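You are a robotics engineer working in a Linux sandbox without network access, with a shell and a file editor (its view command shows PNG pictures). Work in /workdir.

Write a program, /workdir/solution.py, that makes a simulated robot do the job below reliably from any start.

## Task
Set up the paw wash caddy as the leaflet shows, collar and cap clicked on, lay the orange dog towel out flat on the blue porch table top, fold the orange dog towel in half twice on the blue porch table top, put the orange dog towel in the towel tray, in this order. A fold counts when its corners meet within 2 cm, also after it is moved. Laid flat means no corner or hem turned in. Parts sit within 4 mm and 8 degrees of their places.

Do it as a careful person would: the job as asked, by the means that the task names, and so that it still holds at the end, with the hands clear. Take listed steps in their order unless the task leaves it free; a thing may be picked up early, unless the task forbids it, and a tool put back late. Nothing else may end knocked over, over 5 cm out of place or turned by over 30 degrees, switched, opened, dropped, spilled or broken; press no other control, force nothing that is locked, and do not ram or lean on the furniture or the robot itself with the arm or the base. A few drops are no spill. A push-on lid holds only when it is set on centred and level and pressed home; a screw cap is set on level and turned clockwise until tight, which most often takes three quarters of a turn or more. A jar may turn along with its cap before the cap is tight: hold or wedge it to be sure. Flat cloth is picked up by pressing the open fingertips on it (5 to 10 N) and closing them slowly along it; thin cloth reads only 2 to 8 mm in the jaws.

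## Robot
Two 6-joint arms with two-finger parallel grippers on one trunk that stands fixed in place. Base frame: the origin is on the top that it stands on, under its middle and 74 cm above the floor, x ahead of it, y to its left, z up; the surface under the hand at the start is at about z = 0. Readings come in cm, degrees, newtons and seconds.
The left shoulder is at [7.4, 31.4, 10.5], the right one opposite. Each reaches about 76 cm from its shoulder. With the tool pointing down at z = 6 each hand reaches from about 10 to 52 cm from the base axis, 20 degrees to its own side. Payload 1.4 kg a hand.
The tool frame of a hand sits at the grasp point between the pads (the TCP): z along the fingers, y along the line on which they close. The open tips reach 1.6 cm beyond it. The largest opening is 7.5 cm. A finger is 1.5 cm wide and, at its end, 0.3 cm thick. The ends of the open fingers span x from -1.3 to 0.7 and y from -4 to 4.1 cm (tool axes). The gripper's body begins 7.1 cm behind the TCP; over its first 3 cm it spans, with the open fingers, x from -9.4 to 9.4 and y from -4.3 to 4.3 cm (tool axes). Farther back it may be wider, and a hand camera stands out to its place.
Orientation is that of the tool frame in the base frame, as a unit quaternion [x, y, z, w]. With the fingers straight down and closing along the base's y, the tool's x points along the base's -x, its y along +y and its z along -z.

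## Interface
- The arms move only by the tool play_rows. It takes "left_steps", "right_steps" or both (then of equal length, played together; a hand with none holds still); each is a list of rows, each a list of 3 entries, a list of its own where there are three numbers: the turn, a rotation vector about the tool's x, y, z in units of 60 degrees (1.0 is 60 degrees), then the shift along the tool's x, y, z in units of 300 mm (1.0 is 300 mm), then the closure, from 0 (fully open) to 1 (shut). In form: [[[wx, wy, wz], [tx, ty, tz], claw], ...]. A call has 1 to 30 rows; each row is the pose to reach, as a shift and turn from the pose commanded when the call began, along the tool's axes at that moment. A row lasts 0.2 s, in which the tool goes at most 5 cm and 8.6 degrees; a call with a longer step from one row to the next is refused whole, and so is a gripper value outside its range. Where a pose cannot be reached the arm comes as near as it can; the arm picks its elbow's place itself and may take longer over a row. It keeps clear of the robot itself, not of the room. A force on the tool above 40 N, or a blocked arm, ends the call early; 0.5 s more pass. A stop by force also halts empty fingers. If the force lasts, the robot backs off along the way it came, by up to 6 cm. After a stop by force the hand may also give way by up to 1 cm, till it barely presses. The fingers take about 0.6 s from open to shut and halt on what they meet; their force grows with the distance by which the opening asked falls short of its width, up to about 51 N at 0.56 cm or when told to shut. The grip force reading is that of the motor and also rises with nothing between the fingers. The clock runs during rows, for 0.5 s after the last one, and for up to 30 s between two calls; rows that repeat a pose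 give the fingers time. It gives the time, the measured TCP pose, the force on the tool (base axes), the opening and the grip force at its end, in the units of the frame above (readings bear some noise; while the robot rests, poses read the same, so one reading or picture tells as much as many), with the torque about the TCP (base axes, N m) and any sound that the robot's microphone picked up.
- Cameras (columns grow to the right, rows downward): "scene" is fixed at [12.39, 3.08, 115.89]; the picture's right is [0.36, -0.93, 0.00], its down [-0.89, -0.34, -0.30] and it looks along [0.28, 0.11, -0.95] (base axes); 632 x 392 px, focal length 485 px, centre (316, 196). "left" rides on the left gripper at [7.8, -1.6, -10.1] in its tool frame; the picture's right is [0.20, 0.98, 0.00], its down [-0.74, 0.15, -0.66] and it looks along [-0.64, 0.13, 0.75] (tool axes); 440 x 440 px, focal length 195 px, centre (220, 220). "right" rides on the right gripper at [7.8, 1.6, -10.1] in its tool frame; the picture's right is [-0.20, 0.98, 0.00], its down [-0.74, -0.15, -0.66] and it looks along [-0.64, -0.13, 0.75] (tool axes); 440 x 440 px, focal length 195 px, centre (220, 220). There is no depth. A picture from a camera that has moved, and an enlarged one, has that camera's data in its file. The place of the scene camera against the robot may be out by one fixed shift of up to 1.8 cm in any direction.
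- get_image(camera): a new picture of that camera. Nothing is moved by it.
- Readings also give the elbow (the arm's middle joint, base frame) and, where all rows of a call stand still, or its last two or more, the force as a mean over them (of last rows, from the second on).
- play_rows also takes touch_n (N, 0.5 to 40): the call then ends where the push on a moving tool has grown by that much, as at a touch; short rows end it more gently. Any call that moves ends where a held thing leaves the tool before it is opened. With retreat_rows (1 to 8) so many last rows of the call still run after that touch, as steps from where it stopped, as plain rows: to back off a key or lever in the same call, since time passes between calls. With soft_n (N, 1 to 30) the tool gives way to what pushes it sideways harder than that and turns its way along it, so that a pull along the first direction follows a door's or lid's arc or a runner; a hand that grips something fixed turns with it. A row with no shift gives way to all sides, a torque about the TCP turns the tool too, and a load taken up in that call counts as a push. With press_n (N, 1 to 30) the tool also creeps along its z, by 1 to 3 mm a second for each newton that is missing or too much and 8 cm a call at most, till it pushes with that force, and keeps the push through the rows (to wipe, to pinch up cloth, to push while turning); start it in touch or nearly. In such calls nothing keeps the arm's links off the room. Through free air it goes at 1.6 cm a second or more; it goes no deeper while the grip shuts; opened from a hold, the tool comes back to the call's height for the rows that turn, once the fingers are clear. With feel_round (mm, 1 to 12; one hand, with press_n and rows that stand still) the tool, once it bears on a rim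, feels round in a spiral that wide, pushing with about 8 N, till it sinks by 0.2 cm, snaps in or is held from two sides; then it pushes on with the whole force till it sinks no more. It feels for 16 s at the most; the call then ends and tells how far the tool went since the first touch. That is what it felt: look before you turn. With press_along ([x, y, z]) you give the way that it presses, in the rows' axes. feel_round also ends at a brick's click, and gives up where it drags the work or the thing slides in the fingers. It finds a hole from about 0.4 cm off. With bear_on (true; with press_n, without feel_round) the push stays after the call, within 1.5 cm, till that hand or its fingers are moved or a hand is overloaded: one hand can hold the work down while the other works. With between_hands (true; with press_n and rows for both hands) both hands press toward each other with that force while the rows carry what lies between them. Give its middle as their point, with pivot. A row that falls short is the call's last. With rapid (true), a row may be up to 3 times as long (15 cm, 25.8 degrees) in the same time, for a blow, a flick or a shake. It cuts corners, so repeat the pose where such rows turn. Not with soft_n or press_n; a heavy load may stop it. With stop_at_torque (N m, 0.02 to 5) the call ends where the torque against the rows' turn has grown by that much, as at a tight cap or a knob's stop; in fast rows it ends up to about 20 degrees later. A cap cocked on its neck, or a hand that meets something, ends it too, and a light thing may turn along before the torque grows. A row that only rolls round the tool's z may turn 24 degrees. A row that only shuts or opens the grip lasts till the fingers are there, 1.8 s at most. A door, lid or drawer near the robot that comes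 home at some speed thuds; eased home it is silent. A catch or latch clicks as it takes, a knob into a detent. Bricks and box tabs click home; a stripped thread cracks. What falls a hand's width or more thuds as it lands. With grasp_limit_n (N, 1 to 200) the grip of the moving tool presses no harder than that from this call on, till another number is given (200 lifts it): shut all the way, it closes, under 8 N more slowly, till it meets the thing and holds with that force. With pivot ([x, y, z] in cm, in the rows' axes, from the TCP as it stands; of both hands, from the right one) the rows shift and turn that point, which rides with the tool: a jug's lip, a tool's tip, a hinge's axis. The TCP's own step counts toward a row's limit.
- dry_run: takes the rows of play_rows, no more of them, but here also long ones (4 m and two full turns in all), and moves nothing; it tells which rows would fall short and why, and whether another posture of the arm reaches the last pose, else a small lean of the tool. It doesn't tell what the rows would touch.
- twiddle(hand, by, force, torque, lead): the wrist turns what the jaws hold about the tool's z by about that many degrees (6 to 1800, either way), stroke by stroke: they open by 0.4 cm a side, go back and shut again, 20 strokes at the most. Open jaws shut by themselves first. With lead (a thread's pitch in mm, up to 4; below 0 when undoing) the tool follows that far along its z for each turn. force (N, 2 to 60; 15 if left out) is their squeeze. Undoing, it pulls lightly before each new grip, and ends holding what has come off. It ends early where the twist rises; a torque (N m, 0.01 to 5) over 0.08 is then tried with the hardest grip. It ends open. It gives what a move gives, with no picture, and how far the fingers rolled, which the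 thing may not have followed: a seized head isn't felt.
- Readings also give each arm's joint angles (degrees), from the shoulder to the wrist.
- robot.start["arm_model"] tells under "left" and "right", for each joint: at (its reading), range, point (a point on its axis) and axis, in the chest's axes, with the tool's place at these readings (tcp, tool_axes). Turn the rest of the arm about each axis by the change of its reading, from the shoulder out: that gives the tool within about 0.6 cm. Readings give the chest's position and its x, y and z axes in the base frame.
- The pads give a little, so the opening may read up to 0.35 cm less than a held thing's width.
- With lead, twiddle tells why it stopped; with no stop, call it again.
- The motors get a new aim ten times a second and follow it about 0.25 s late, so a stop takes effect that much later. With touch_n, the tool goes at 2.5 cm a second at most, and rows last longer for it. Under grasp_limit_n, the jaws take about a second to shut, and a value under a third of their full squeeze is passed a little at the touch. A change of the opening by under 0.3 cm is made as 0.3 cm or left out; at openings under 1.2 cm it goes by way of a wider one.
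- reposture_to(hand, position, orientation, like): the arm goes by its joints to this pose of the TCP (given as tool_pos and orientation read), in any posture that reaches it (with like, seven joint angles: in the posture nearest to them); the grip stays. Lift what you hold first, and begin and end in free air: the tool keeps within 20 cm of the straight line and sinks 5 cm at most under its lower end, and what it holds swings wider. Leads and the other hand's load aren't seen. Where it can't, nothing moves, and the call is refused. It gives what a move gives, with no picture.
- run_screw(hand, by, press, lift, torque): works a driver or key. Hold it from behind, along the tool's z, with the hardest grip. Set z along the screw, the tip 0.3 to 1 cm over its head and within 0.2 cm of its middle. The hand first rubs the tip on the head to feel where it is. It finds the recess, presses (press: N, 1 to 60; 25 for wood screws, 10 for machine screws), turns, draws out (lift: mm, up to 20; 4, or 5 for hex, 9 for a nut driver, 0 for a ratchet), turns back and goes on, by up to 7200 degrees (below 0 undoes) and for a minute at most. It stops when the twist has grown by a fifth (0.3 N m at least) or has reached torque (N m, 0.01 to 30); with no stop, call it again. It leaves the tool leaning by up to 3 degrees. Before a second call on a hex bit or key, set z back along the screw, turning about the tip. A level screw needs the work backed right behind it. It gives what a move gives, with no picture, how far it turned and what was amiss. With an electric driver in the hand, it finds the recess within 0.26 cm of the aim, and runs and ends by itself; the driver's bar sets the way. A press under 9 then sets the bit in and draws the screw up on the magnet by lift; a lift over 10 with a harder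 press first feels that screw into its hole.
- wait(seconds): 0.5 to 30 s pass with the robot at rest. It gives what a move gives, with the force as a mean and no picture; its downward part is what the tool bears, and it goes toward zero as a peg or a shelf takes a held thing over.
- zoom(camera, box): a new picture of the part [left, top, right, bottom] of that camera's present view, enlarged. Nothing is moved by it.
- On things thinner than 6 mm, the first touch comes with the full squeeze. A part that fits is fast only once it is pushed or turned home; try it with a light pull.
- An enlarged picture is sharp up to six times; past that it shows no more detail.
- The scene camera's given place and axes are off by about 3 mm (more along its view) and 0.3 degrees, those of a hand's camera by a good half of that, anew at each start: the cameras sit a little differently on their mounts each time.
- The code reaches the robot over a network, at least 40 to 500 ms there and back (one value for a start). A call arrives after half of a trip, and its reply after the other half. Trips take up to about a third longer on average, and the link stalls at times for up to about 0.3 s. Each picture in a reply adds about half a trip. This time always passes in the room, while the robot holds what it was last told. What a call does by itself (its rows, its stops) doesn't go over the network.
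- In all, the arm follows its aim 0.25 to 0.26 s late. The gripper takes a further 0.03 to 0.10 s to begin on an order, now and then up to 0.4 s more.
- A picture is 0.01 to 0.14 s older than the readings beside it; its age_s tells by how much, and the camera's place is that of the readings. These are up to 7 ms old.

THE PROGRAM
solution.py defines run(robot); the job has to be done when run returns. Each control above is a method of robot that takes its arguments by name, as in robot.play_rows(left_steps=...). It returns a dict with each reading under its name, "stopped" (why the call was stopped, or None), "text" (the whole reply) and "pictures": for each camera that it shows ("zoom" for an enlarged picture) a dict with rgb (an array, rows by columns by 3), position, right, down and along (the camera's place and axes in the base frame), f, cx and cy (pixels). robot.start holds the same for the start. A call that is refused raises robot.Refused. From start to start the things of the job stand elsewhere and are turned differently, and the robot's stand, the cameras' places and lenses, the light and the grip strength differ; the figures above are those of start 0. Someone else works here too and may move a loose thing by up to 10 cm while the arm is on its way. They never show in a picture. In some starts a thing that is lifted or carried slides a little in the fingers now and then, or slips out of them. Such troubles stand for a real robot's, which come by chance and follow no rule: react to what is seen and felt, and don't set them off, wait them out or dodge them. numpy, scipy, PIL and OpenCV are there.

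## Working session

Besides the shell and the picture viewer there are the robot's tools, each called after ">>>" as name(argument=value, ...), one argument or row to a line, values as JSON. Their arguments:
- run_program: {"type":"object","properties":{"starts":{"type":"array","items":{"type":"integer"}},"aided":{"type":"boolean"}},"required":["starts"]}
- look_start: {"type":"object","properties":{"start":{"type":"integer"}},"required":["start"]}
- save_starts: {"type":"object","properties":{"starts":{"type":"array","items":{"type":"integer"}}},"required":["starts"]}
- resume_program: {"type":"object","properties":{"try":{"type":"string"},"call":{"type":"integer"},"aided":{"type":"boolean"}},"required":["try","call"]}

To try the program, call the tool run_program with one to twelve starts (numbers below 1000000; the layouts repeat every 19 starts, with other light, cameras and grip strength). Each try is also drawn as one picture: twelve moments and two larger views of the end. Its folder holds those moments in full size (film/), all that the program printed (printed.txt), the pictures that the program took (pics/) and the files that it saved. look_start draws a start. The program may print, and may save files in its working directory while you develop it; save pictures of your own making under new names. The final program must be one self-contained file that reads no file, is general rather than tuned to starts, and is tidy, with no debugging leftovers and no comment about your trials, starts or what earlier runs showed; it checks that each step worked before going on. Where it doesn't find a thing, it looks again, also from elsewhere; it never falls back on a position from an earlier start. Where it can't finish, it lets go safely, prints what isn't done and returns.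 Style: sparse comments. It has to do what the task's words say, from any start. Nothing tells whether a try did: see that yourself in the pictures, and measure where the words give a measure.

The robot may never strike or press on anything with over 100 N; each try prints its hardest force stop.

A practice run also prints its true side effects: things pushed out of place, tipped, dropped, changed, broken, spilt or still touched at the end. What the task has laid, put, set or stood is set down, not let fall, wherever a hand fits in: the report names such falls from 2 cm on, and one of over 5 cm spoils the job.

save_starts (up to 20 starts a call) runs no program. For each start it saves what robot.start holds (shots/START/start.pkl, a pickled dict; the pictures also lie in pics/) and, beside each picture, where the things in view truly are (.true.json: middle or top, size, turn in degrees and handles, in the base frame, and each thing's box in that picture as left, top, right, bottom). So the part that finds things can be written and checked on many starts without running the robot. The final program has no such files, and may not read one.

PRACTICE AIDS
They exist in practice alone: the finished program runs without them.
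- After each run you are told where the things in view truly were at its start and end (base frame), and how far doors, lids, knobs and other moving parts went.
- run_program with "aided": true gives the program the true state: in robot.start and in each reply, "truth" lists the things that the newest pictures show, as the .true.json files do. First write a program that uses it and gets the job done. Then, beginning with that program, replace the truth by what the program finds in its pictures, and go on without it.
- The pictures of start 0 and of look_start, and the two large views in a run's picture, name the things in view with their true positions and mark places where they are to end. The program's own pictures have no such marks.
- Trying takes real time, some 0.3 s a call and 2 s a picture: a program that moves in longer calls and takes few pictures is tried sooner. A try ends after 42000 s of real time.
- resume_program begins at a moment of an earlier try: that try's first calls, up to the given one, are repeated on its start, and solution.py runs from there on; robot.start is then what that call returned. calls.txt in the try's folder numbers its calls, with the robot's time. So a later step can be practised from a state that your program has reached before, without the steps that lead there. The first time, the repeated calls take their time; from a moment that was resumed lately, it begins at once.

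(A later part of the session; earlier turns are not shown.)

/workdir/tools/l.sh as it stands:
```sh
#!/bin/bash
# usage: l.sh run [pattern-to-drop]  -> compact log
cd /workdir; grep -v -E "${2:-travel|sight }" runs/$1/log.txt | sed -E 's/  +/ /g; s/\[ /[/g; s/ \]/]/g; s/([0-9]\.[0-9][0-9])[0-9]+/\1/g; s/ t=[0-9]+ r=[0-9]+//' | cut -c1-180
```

```bash
cd /workdir && cat src/e_parts.py src/f_find.py; ls runs
```

```text
class Part:
    """A turned part. profile: (radius, height, colour up to the next point), from the foot's rim to the axis."""

    def __init__(self, name, profile, grip, rims=()):
        self.name, self.grip, self.rims = name, grip, rims
        self.r, self.z = (np.array([p[k] for p in profile], float) for k in (0, 1))
        self.colours = [p[2] for p in profile[:-1]]
        self.radius, self.height = self.r.max(), self.z.max()
        self.normal = unit(np.stack([np.diff(self.z), -np.diff(self.r)], 1))
        self.width = 2 * self.radius_at(grip)
        self.skin = self.spread()

    def radius_at(self, z):
        return np.interp(z, self.z + 1e-4 * np.arange(len(self.z)), self.r, left=0, right=0)

    def balls(self, T):
        """Balls that roughly fill the part at pose T."""
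        size = min(self.radius, self.height / 2)
        levels = np.linspace(0.6 * size, self.height - 0.6 * size, int(self.height / size) + 1)
        c, r = [(0, 0, z) for z in levels], [min(size, self.radius_at(z)) for z in levels]
        if self.radius > size:
            c, r = c + list(ring(self.radius - size + 0.2, size, 10)[0]), r + [size] * 10
        return apply(T, c), np.array(r) + 0.15

    def covers(self, T, eye, X, slack=0.0):
        """Which of the points X the part hides from the eye."""
        back = inv(T)
        X, eye = apply(back, X), apply(back, eye)
        way = unit(eye - X)
        nearest = ((self.height / 2 * UP - X) * way).sum(1)
        t = nearest[:, None] + np.linspace(-1, 1, 50) * (self.height / 2 + self.radius)
        Y = X[:, None] + way[:, None] * t[..., None]
        solid = (Y[..., 2] > -slack) & (Y[..., 2] < self.height + slack)
        reach = self.radius_at(np.clip(Y[..., 2], 0.01, self.height - 0.05)) + slack
        return (solid & (np.hypot(Y[..., 0], Y[..., 1]) < reach) & (t > 0.05)).any(1)

    def outline(self, eye):
        """Points of its edges as seen from `eye` (own axes), with their tangents and outward ways."""
        far, side = np.hypot(eye[0], eye[1]) + 1e-6, np.arctan2(eye[1], eye[0])
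        P, tangent, outward = [], [], []
        normals = np.vstack([[0, -1], self.normal])
        for k, (r, z) in enumerate(zip(self.r[:-1], self.z[:-1])):
            a, b = normals[k], normals[k + 1]
            p, n = ring(r, z, int(20 + 16 * r))
            face = [((n * m[0] + m[1] * UP) * (eye - p)).sum(1) > 0 for m in (a, b)]
            if a[0] * b[1] - a[1] * b[0] > 1e-3:
                on = face[0] != face[1]
                mid = unit(a + b)
                P, tangent, outward = P + [p[on]], tangent + [np.cross(UP, n[on])], outward + [n[on] * mid[0] + mid[1] * UP]
            length = np.hypot(self.r[k + 1] - r, self.z[k + 1] - z)
            cos = (r - b[1] * (eye[2] - z) / b[0]) / far if b[0] > 0.05 else 2
            if abs(cos) < 1 and length > 0.4:
                t = (np.arange(int(length / 0.25)) + 0.5)[:, None] / int(length / 0.25)
                for angle in side + np.arccos(cos) * vec(1, -1):
                    n = toward(np.degrees(angle))
                    lo, hi = n * r + z * UP, n * self.r[k + 1] + self.z[k + 1] * UP
                    P, tangent = P + [lo + t * (hi - lo)], tangent + [np.tile(unit(hi - lo), (len(t), 1))]
                    outward = outward + [np.tile(n * b[0] + b[1] * UP, (len(t), 1))]
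        P, tangent, outward = np.vstack(P), np.vstack(tangent), np.vstack(outward)
        seen = ~self.covers(np.eye(4), eye, P + 0.06 * outward)
        P, tangent, outward = P[seen], tangent[seen], outward[seen]
        for r, z in self.rims:
            p, n = ring(r, z, int(20 + 16 * r))
            on = ((eye - p) * n).sum(1) > (0 if r < self.radius_at(z - 0.02) - 0.05 else 0.3 * far)
            on &= eye[2] > z + 1 or r > self.radius_at(z - 0.02) - 0.05
            P, tangent, outward = np.vstack([P, p[on]]), np.vstack([tangent, np.cross(UP, n[on])]), np.vstack([outward, n[on]])
        return P, tangent, outward

    def spread(self):
        """Points spread over its surface, with normals, areas and colours."""
        out = []
        for k, colour in enumerate(self.colours):
            length = np.hypot(self.r[k + 1] - self.r[k], self.z[k + 1] - self.z[k])
            rows = int(length / 1.3) + 1
            for t in (np.arange(rows) + 0.5) / rows if colour else ():
                r, z = (v[k] + t * (v[k + 1] - v[k]) for v in (self.r, self.z))
                for p, n in zip(*ring(r, z, 10)):
                    out.append((p, n * self.normal[k, 0] + self.normal[k, 1] * UP, r * length / rows, colour))
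        return [np.array(column) for column in zip(*out)]


PARTS = {part.name: part for part in (
    Part('washer', [(2.8, 0, 'teal'), (2.8, 6.8, None), (2.63, 6.85, 'teal'), (2.63, 8.2, 'teal'),
                    (2.33, 8.2, None), (0, 8.2, None)], 5.6, [(2.33, 8.2)]),
    Part('liner', [(2.2, 0, 'lime'), (2.2, 8.9, 'lime'), (1.8, 8.9, None), (0, 8.9, None)], 8.3),
    Part('collar', [(3.0, 0, 'white'), (3.0, 2.5, 'white'), (2.8, 2.7, 'white'), (1.7, 2.7, None),
                    (0, 2.7, None)], 2.05, [(1.7, 2.7)]),
    Part('soap', [(1.9, 0, 'amber'), (1.9, 2.7, 'label'), (1.9, 6.7, 'amber'), (1.9, 8.05, 'amber'),
                  (1.75, 8.2, 'amber'), (1.4, 8.2, 'white'), (1.4, 9.85, 'white'), (1.27, 10, 'white'),
                  (0, 10, None)], 6.6),
    Part('brush', [(1.6, 0, 'bristle'), (1.6, 1.8, 'wood'), (1.6, 3.1, 'wood'), (0.85, 4.0, 'wood'),
                   (1.2, 5.2, 'wood'), (1.2, 6.6, 'wood'), (0.9, 7, 'wood'), (0, 7, None)], 5.8),
    Part('balm', [(1.3, 0, 'pink'), (1.3, 2.5, 'label'), (1.3, 4.8, 'pink'), (1.3, 5.7, 'pink'), (1.18, 5.8, None),
                  (0.97, 5.8, 'wax'), (0.97, 7.3, 'wax'), (0.8, 7.5, 'wax'), (0, 7.5, None)], 4.9),
    Part('cap', [(1.3, 0, 'pink'), (1.3, 1.95, 'pink'), (1.17, 2.1, 'pink'), (0, 2.1, None)], 2.0))}


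def tones(rgb, blur=0.8):
    """Two logarithmic colour ratios and the brightness."""
    L = np.log(blurred(rgb, blur) + 12)
    return np.dstack([L[..., 0] - L[..., 1], L[..., 2] - L[..., 1], L.mean(2)])


def fit_part(view, part, T, spread, mask, slack=0.6, squash=0.0):
    """Fits a part's edges from its rough pose T. spread: how far it may shift along its own axes (cm), tilt
    about its grip point (degrees) and be squashed along its y (percent). mask tests for hidden points.
    Gives the pose, the share of edge that matched and the squash."""
    x, prior = np.zeros(6), np.diag(1 / np.maximum(spread, 1e-3) ** 2)
    img, centre = tones(view.rgb, 1.0) * np.float32([1, 1, 0.3]), upright(part.grip * UP)

    def moved(x):
        return T @ centre @ twist(x * DEG6 * [1, 1, 1, 1, 1, 0]) @ inv(centre)

    def shaped(x):
        return moved(x) @ np.diag([1, 1 - (squash + x[5]) / 100, 1, 1])

    def residual(x):
        return ((view.project(apply(shaped(x), P)) - found) * n).sum(1) / max(0.5, 0.2 * pixels)

    for reach in (slack, 0.5 * slack, 0.2, 0.12):
        now = shaped(x)
        P, tangent, outward = part.outline(apply(np.linalg.inv(now), view.eye))
        W = apply(now, P)
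        keep = view.inside(view.project(W), 4) & ~mask(view, W)
        if keep.sum() < 12:
            return T, 0.0, squash
        P, W, R = P[keep], W[keep], now[:3, :3]
        u, n = edge_normals(view, W, tangent[keep] @ R.T, outward[keep] @ R.T)
        pixels = reach * view.f / np.linalg.norm(W.mean(0) - view.eye)
        found, power = search_edges(img, u, n, max(2.0, pixels), lambda a, b: np.linalg.norm(a - b, axis=2))
        x, _ = fit_steps(residual, x, np.clip(power / 0.1, 0, 1) / 6, prior)
    return moved(x), ((np.abs(residual(x)) < 2.5) & (power > 0.04)).mean(), squash + x[5]
# Hue (degrees), its spread, least saturation and the range of brightness, all against the table top.
COLOURS = {'teal': (176, 16, 0.42, -2.4, 0.2), 'lime': (253, 14, 0.5, -2.0, 0.5), 'pink': (18, 14, 0.42, -1.9, 0.3),
           'amber': (300, 13, 0.42, -1.4, 0.4), 'wood': (312, 12, 0.38, -2.4, -0.3), 'wax': (293, 18, 0.18, -0.7, 0.7),
           'towel': (331, 10, 0.6, -2.8, 0.2)}
TABLE_TINT = vec(-0.17, 0.14)


def tints(rgb, blur=0.7):
    L = np.log(blurred(rgb, blur) + 4)
    return np.dstack([L[..., 0] - L[..., 1], L[..., 2] - L[..., 1], L.mean(2)])


def table_tone(view, blockers):
    """The tints of the bare table top in this view."""
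    X = np.array([(x, y, 0) for x in range(24, 58) for y in range(-22, 68)], float)
    uv = view.project(X)
    t = sample(tints(view.rgb), uv[view.inside(uv) & ~hidden(view, X, blockers)])
    t = t[(np.abs(t[:, :2] - TABLE_TINT).max(1) < 0.3) & (t[:, 2] > np.median(t[:, 2]) - 0.15)]
    if len(t) < 20:
        raise Failed('the table top is not in view')
    return np.median(t[t[:, 1] - t[:, 0] >= np.percentile(t[:, 1] - t[:, 0], 30)], 0)


def ramp(v, lo, hi):
    return np.clip((v - lo) / (hi - lo), 0, 1)


def colour_maps(rgb, table, names=None):
    """How well each pixel fits each colour, from 0 to 1."""
    t = tints(rgb) - np.float32(np.r_[table[:2] - TABLE_TINT, table[2]])
    a, b, light = t[..., 0], t[..., 1], t[..., 2]
    hue, strength = np.degrees(np.arctan2(b, a)), np.hypot(a, b)
    maps = {name: np.exp(-(wrap(hue - h) / (1.3 * spread)) ** 4) * ramp(strength, 0.6 * least, least)
            * ramp(light, lo - 0.3, lo) * ramp(light, hi + 0.3, hi)
            for name, (h, spread, least, lo, hi) in COLOURS.items() if names is None or name in names}
    if 'wood' in maps:
        maps['wood'] *= 1 - 0.8 * cv2.dilate(cv2.erode(maps['towel'], np.ones((3, 3))), np.ones((5, 5)))
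    pale = ramp(np.hypot(a - 0.03, b + 0.04), 0.24, 0.14) * ramp(b - a, 0.2, 0.08)
    maps['white'] = pale * ramp(light, -1.3, -0.9)
    maps['label'] = ramp(np.hypot(a - 0.1, b + 0.13), 0.35, 0.2) * ramp(light, -1.4, -1.0)
    if 'wax' in maps:
        maps['wax'] = np.maximum(maps['wax'], ramp(light, -0.1, 0.1) * ramp(b, 0.0, -0.05) * ramp(strength, 0.4, 0.3))
    maps['red'] = ramp(a, 0.18, 0.46) * ramp(b, 0.15, 0.0)
    maps['bristle'] = ramp(np.hypot(a - 0.05, b + 0.15), 0.35, 0.2) * ramp(light, -0.1, -0.4) * ramp(light, -2.2, -1.8)
    return {name: m.astype(np.float32) for name, m in maps.items()}


def silhouette(view, part, T, grow=0.0):
    """Convex outline of a part in the picture."""
    P = np.vstack([ring(r + grow, z + grow * np.sign(z - 1), 14)[0] for r, z in zip(part.r[:-1], part.z[:-1])])
    return cv2.convexHull(np.clip(view.project(apply(T, P)), -3000, 3000).astype(np.int32))


class Evidence:
    """The colours of a view, and which of its pixels are free of the robot and of what is known."""

    def __init__(self, view, table, blockers):
        self.view, self.maps = view, colour_maps(view.rgb, table)
        self.free = np.ones(view.rgb.shape[:2], np.float32)
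        depth = (blockers[0] - view.eye) @ view.T[:3, 2]
        for uv, far, r in zip(view.project(blockers[0]), depth, blockers[1]):
            if far > r + 0.5 and np.abs(uv).max() < 3000:
                cv2.circle(self.free, (int(uv[0]), int(uv[1])), int(view.f * r / far + 1), 0, -1)
        self.free[[0, -1]], self.free[:, [0, -1]] = 0, 0

    def explain(self, part, T):
        if (T[:3, 3] - self.view.eye) @ self.view.T[:3, 2] > 4:
            cv2.fillConvexPoly(self.free, silhouette(self.view, part, T, 0.25), 0)

    def rate(self, part, R, spots):
        """For the part, turned by R, at each of these spots: how well it fits, and how much of it shows."""
        view = self.view
        P, N, area, colours = part.skin
        W = spots[:, None] + P @ R.T
        way = unit(view.eye - W)
        uv = view.project(W)
        shown = area * np.clip((way * (N @ R.T)).sum(2) - 0.15, 0, 1) * ((W - view.eye) @ view.T[:3, 2] > 3)
        weight = shown * sample(self.free, uv)
        fits, counts = 0, 0
        for colour in set(colours):
            on = colours == colour
            m = np.maximum(self.maps[colour], 0.8 * self.maps[colours[0]]) if colour == 'label' else self.maps[colour]
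            total = weight[:, on].sum(1) + 1e-9
            fits, counts = fits + (sample(m, uv[:, on]) * weight[:, on]).sum(1) / total ** 0.5, counts + total ** 0.5
        # Just outside of it, its colours should end.
        axis, middle = R[:, 2], spots + R[:, 2] * part.height / 2
        sight = unit(view.eye - middle)
        across = unit(np.cross(sight, axis) + 1e-6)
        ahead = np.cross(across, sight)
        flat = np.cross(across, axis)
        halo = [middle + t * part.height * axis + s * (part.radius + 0.7) * across for t in (-0.35, 0, 0.35) for s in (1, -1)]
        halo += [middle + s * (part.height / 2 * axis + 0.7 * ahead + k * flat * part.radius_at(part.height / 2 * (1 + 0.95 * s)))
                 + d * 0.6 * part.radius * across for s in (1, -1) for d in (-1, 0, 1)
                 for k in [np.sign((sight * axis).sum(1))[:, None] * (1 - 0.2 * abs(d))]]
        uv = view.project(np.stack(halo, 1))
        own = np.max([self.maps[c] for c in set(colours) - {'label', 'bristle'}], 0)
        spill = sample(own * self.free, uv).mean(1)
        return fits / counts - 0.9 * spill, weight.sum(1) / (shown.sum(1) + 1e-9)


def rate_all(evidence, part, R, spots):
    """Scores of the part at these spots over all the views, and how much was seen of it."""
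    rated = np.array([e.rate(part, R, spots) for e in evidence])
    seen = rated[:, 1] ** 2
    return (rated[:, 0] * seen).sum(0) / (seen.sum(0) + 0.15), seen.sum(0)


def grid(xs, ys, step, z=0.0):
    X, Y = np.meshgrid(np.arange(xs[0], xs[1] + 1e-6, step), np.arange(ys[0], ys[1] + 1e-6, step))
    return np.stack([X.ravel(), Y.ravel(), np.full(X.size, z)], 1)


def search_standing(evidence, part, spots):
    """Where among these spots the part stands, and the score of that."""
    likely = np.zeros(len(spots), bool)
    for e in evidence:
        own = np.max([e.maps[c] for c in set(part.skin[3]) - {'label', 'bristle'}], 0)
        likely |= sample(cv2.dilate(own * e.free, np.ones((5, 5))), e.view.project(spots + (part.height - 0.3) * UP + [0.8 * part.r[-2], 0, 0])) > 0.3
    if not likely.any():
        return spots[0], 0.0
    spot = spots[likely][rate_all(evidence, part, np.eye(3), spots[likely])[0].argmax()]
    near = spot + grid((-0.9, 0.9), (-0.9, 0.9), 0.15)
    score = rate_all(evidence, part, np.eye(3), near)[0]
    return near[score > score.max() - 0.04].mean(0), score.max()


def carve(evidence, colour, xs, ys, top):
    """Posts (x, y, radius, height) wherever all views show this colour."""
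    ground = grid(xs, ys, 1.5)
    height = np.zeros(len(ground))
    for z in np.arange(0.5, top, 1.0):
        seen = vetoes = 0
        for e in evidence:
            uv = e.view.project(ground + z * UP)
            free = (sample(e.free, uv) > 0.9) & ((ground + z * UP - e.view.eye) @ e.view.T[:3, 2] > 3)
            shows = sample(cv2.morphologyEx(e.maps[colour], cv2.MORPH_CLOSE, np.ones((9, 9))), uv) > 0.3
            seen, vetoes = seen + (free & shows), vetoes + (free & ~shows)
        height[(seen > 0) & (vetoes == 0) & ((height > 0) | (z < 3))] = z + 0.5
    return np.c_[ground[:, :2], np.full(len(ground), 0.7), height][height > 0]
002_start1
003_start1
004_start1
004_start14
004_start16
005_start10
005_start14
006_start1
006_start14
006_start16
007_start14
007_start2
008_start2
009_start2
010_start2
011_start22
011_start23
011_start24
011_start29
011_start31
011_start32
012_start2
013_start2
014_start2
015_start2
016_start2
017_start2
018_start2
019_start2
020_start2
021_start2
022_start2
023_start2
024_start2
025_start2
026_start2
027_start20
027_start24
027_start29
027_start33
028_start20
028_start24
028_start29
028_start33
029_start2
030_start2
031_start2
032_start2
033_start2
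034_start2
035_start2
036_start2
037_start2
```

```bash
cd /workdir && nproc && grep -h "reply" runs/0[23]*/log.txt | sed -E 's/^\[[^]]*\] +//' | cut -c1-220 | sed -E 's/[0-9]+(\.[0-9]+)?/N/g' | sort | uniq -c | sort -rn | head -20; tools/l.sh 030_start2 | head -90; cat src/d_caddy.py | sed -n 1,60p
```

```text
2
     11 reply play_rows None {'stops so far': 'N, the hardest at N N'}
      9 reply play_rows None {'heard': 'snap'}
      1 reply reposture_to None {'stops so far': 'N, the hardest at N N'}
      1 reply play_rows stopped in row N (right hand): the held thing left the tool; the commanded pose is now the measured one {'stopped in row N (right hand)': 'the held thing left the tool; the commanded pose is now the measu
      1 reply play_rows stopped in row N (right hand): the force on the tool passed its limit at N N (the readings are from after the stop); the commanded pose is now the measured one {'stops so far': 'N, the hardest at N N', 
      1 reply play_rows None {'left hand out of reach, approached as far as the arm can': 'row N (row N: the arm would meet the other arm; short by N cm and N degrees)'}
[299] edge 20.25 [22.75 -1.11 0.]
[302] towel [[42.2, -6.6, 0.4], [51.3, -1.4, 0.3], [44.8, -5.9, 2.0], [25.8, -17.2, 1.2]] open 0.27 top 6.5
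[302] pair 3.9 0 [26.5 -17. 0.] [50.05 3.4 0.] 31.15 toward
[307] pressed [1.45 1.36 1.16 6.3] [-1.72 -1.41 0.46 8.7]
[308] shut [0.82 0.59 1.14 0.99 23.9] [-0.58 -0.47 0.43 0.68 26.1]
[309] grip 0.74 0.68
[311] stretch 13.3 13.2 -1.9 1.5 0.65 0.5
[312] stretch 15.0 14.7 -0.9 0.5 0.65 0.5
[313] stretch 16.5 16.2 -1.3 0.9 0.65 0.5
[314] stretch 18.0 17.3 -1.7 3.0 0.65 0.5
[315] stretch 19.1 17.9 -3.1 2.7 0.65 0.5
[322] towel [[44.0, 8.5, 0.4], [29.8, 17.2, 3.2], [38.1, -5.6, 0.3], [24.3, -20.7, 0.3]] open 0.53 top 3.6
[322] pair 6.4 0.9 [22.3 21.1 0.] [24.55 -20.3 0.] 41.46 toward
[327] pressed [-0.31 2.2 0.51 12.2] [0. -2.15 0.25 8.9]
[328] shut [-0.39 0.81 0.49 0.9 32.6] [-0.15 -1.45 0.24 0.4 54.6]
[329] grip 0.9 0.4
[331] stretch 18.6 18.1 -1.0 1.2 0.87 0.37
[332] stretch 19.9 18.8 -2.0 3.5 0.87 0.37
[339] towel [[45.5, 7.8, 0.6], [27.0, 25.5, 1.1], [43.2, -1.8, 0.3], [22.0, -18.8, 0.3]] open 0.6 top 3.2
[339] pair 5.3 0.0 [27.4 26.2 0.] [19.3 -13.1 0.] 40.12 toward
[344] pressed [-0.04 2.04 0.59 11.5] [-0.59 -2.17 0.45 12.5]
[345] shut [-0.37 0.65 0.57 0.84 29.8] [-0.33 -0.93 0.38 0.5 55.2]
[346] grip 0.4 0.5
[348] stretch 19.0 18.9 -0.1 1.4 0.4 0.5
[349] stretch 20.7 20.3 -1.1 1.7 0.4 0.5
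[350] stretch 22.1 21.2 -2.1 2.7 0.4 0.5
[357] towel [[43.1, 8.2, 0.8], [21.9, 25.0, 0.3], [45.6, -3.8, 0.3], [26.3, -23.2, 0.3]] open 0.62 top 2.7
[357] pair 5.4 0.6 [45.85 -3.5 0.] [22.3 25.45 0.] 37.31 outward
[362] pressed [-1.56 1.69 0.32 11.2] [1.03 -1.53 0.35 10.2]
[363] shut [-0.9 0.58 0.29 0.47 29.6] [0.53 -0.83 0.37 0.4 55.]
[364] grip 0.43 0.4
[366] stretch 16.8 16.5 -4.3 2.3 0.43 0.4
[367] stretch 18.3 17.2 -6.0 6.6 0.43 0.4
[374] towel [[28.9, 21.3, 0.3], [54.6, 14.0, 0.3], [49.0, -21.9, 0.3], [21.8, -19.4, 0.3]] open 0.94 top 2.6
[374] flat? [[29.1, 21.8], [55.3, 15.0], [49.5, -21.7], [22.0, -19.0]] [-0.23 0.32 -4.56 -0.26] 0.44 3.12 0.95
[374] pair 7.1 1.2 [29.2 21.7 0.] [22.15 -18.95 0.] 41.25 toward
[379] pressed [0.17 2.11 0.25 10.8] [-0.43 -2.09 0.27 10.1]
[380] shut [-0.28 0.77 0.28 0.31 22.5] [-0.31 -0.92 0.25 0.34 55.3]
[381] grip 0.28 0.34
[383] stretch 18.4 17.2 -2.9 3.3 0.28 0.28
[390] towel [[22.2, 19.3, 0.4], [48.7, 20.6, 0.3], [50.1, -21.1, 0.3], [22.5, -20.9, 0.3]] open 0.99 top 1.2
[390] flat? [[22.4, 19.8], [49.4, 21.3], [50.5, -20.8], [22.9, -20.5]] [-0.34 0.32 -1.4 0.38] 0.26 0.65 1.0
[390] pair 8.2 0.6 [50.5 -20.6 0.] [49.3 20.95 0.] 41.56 outward
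[395] pressed [-0.01 1.99 0.37 8.1] [0.03 -1.98 0.38 7.2]
[396] shut [0.08 0.61 0.36 0.4 29.4] [-0.09 -0.94 0.36 0. 42.6]
[397] grip 0.4 0.0
[402] towel [[23.9, 20.2, 0.4], [50.0, 20.3, 0.3], [50.4, -20.2, 0.3], [23.6, -21.5, 0.3]] open 0.98 top 1.3
[402] flat? [[24.2, 20.6], [50.6, 21.0], [50.9, -20.1], [23.8, -21.0]] [-0.88 -0.17 -0.65 -0.09] 0.34 1.15 0.99
CADDY_SIDE, CADDY_TOP, CADDY_FLOOR = 15.0, 3.0, 0.5
HOLES = {'washer': (3.06, 3.33, 3.0), 'soap': (4.06, -4.3, 2.1),
         'brush': (-4.68, 3.35, 1.8), 'balm': (-4.0, -4.28, 1.5)}


def flat_pose(x):
    return frame([x[0], x[1], 0], turn([0, 0, np.radians(x[2])]))


class Caddy:
    """The caddy as a landmark: the rims of its empty holes, and its sides."""
    name, half = 'caddy', (CADDY_SIDE / 2, CADDY_SIDE / 2)

    def __init__(self, filled):
        self.filled = filled

    def edges(self, eye):
        """Edge points, their outward ways, and which of them surely rise in tone that way."""
        rims = [ring(r, CADDY_TOP, 48, (x, y)) for name, (x, y, r) in HOLES.items() if name not in self.filled]
        P, N = (np.vstack(a) for a in zip(sides(self.half, 0.5, CADDY_TOP), *rims))
        if not rims:
            P[((eye - P) * N).sum(1) > 0, 2] = 0.05
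        return P, N, (np.arange(len(P)) >= 96) | (not rims)

    @staticmethod
    def tone(rgb):
        return rgb.mean(-1)

    @staticmethod
    def ratio(rgb):
        return np.log(rgb + 12).mean(-1)


class Tray:
    """The tray as a landmark: its outline against the blue top."""
    name, half = 'tray', (14.0, 10.0)

    def edges(self, eye):
        P, N = sides(self.half, 2.0, CADDY_TOP - 0.08)
        P[((eye - P) * N).sum(1) > 0, 2] = 0.3
        return P, N, np.ones(len(P), bool)

    @staticmethod
    def tone(rgb):
        return rgb[..., 2] - rgb[..., 0]

    @staticmethod
    def ratio(rgb):
        return np.log((rgb[..., 2] + 12) / (rgb[..., 0] + 12))


def sides(half, short, z):
    """Points along the sides of a rectangle, and their outward ways."""
    P, N = [], []
    for k, n in enumerate((vec(1, 0, 0), vec(0, 1, 0), vec(-1, 0, 0), vec(0, -1, 0))):
        along = np.linspace(-1, 1, 24) * (half[1 - k % 2] - short)
        P, N = P + [n * half[k % 2] + np.outer(along, np.cross(UP, n)) + z * UP], N + [np.tile(n, (24, 1))]
    return np.vstack(P), np.vstack(N)
```

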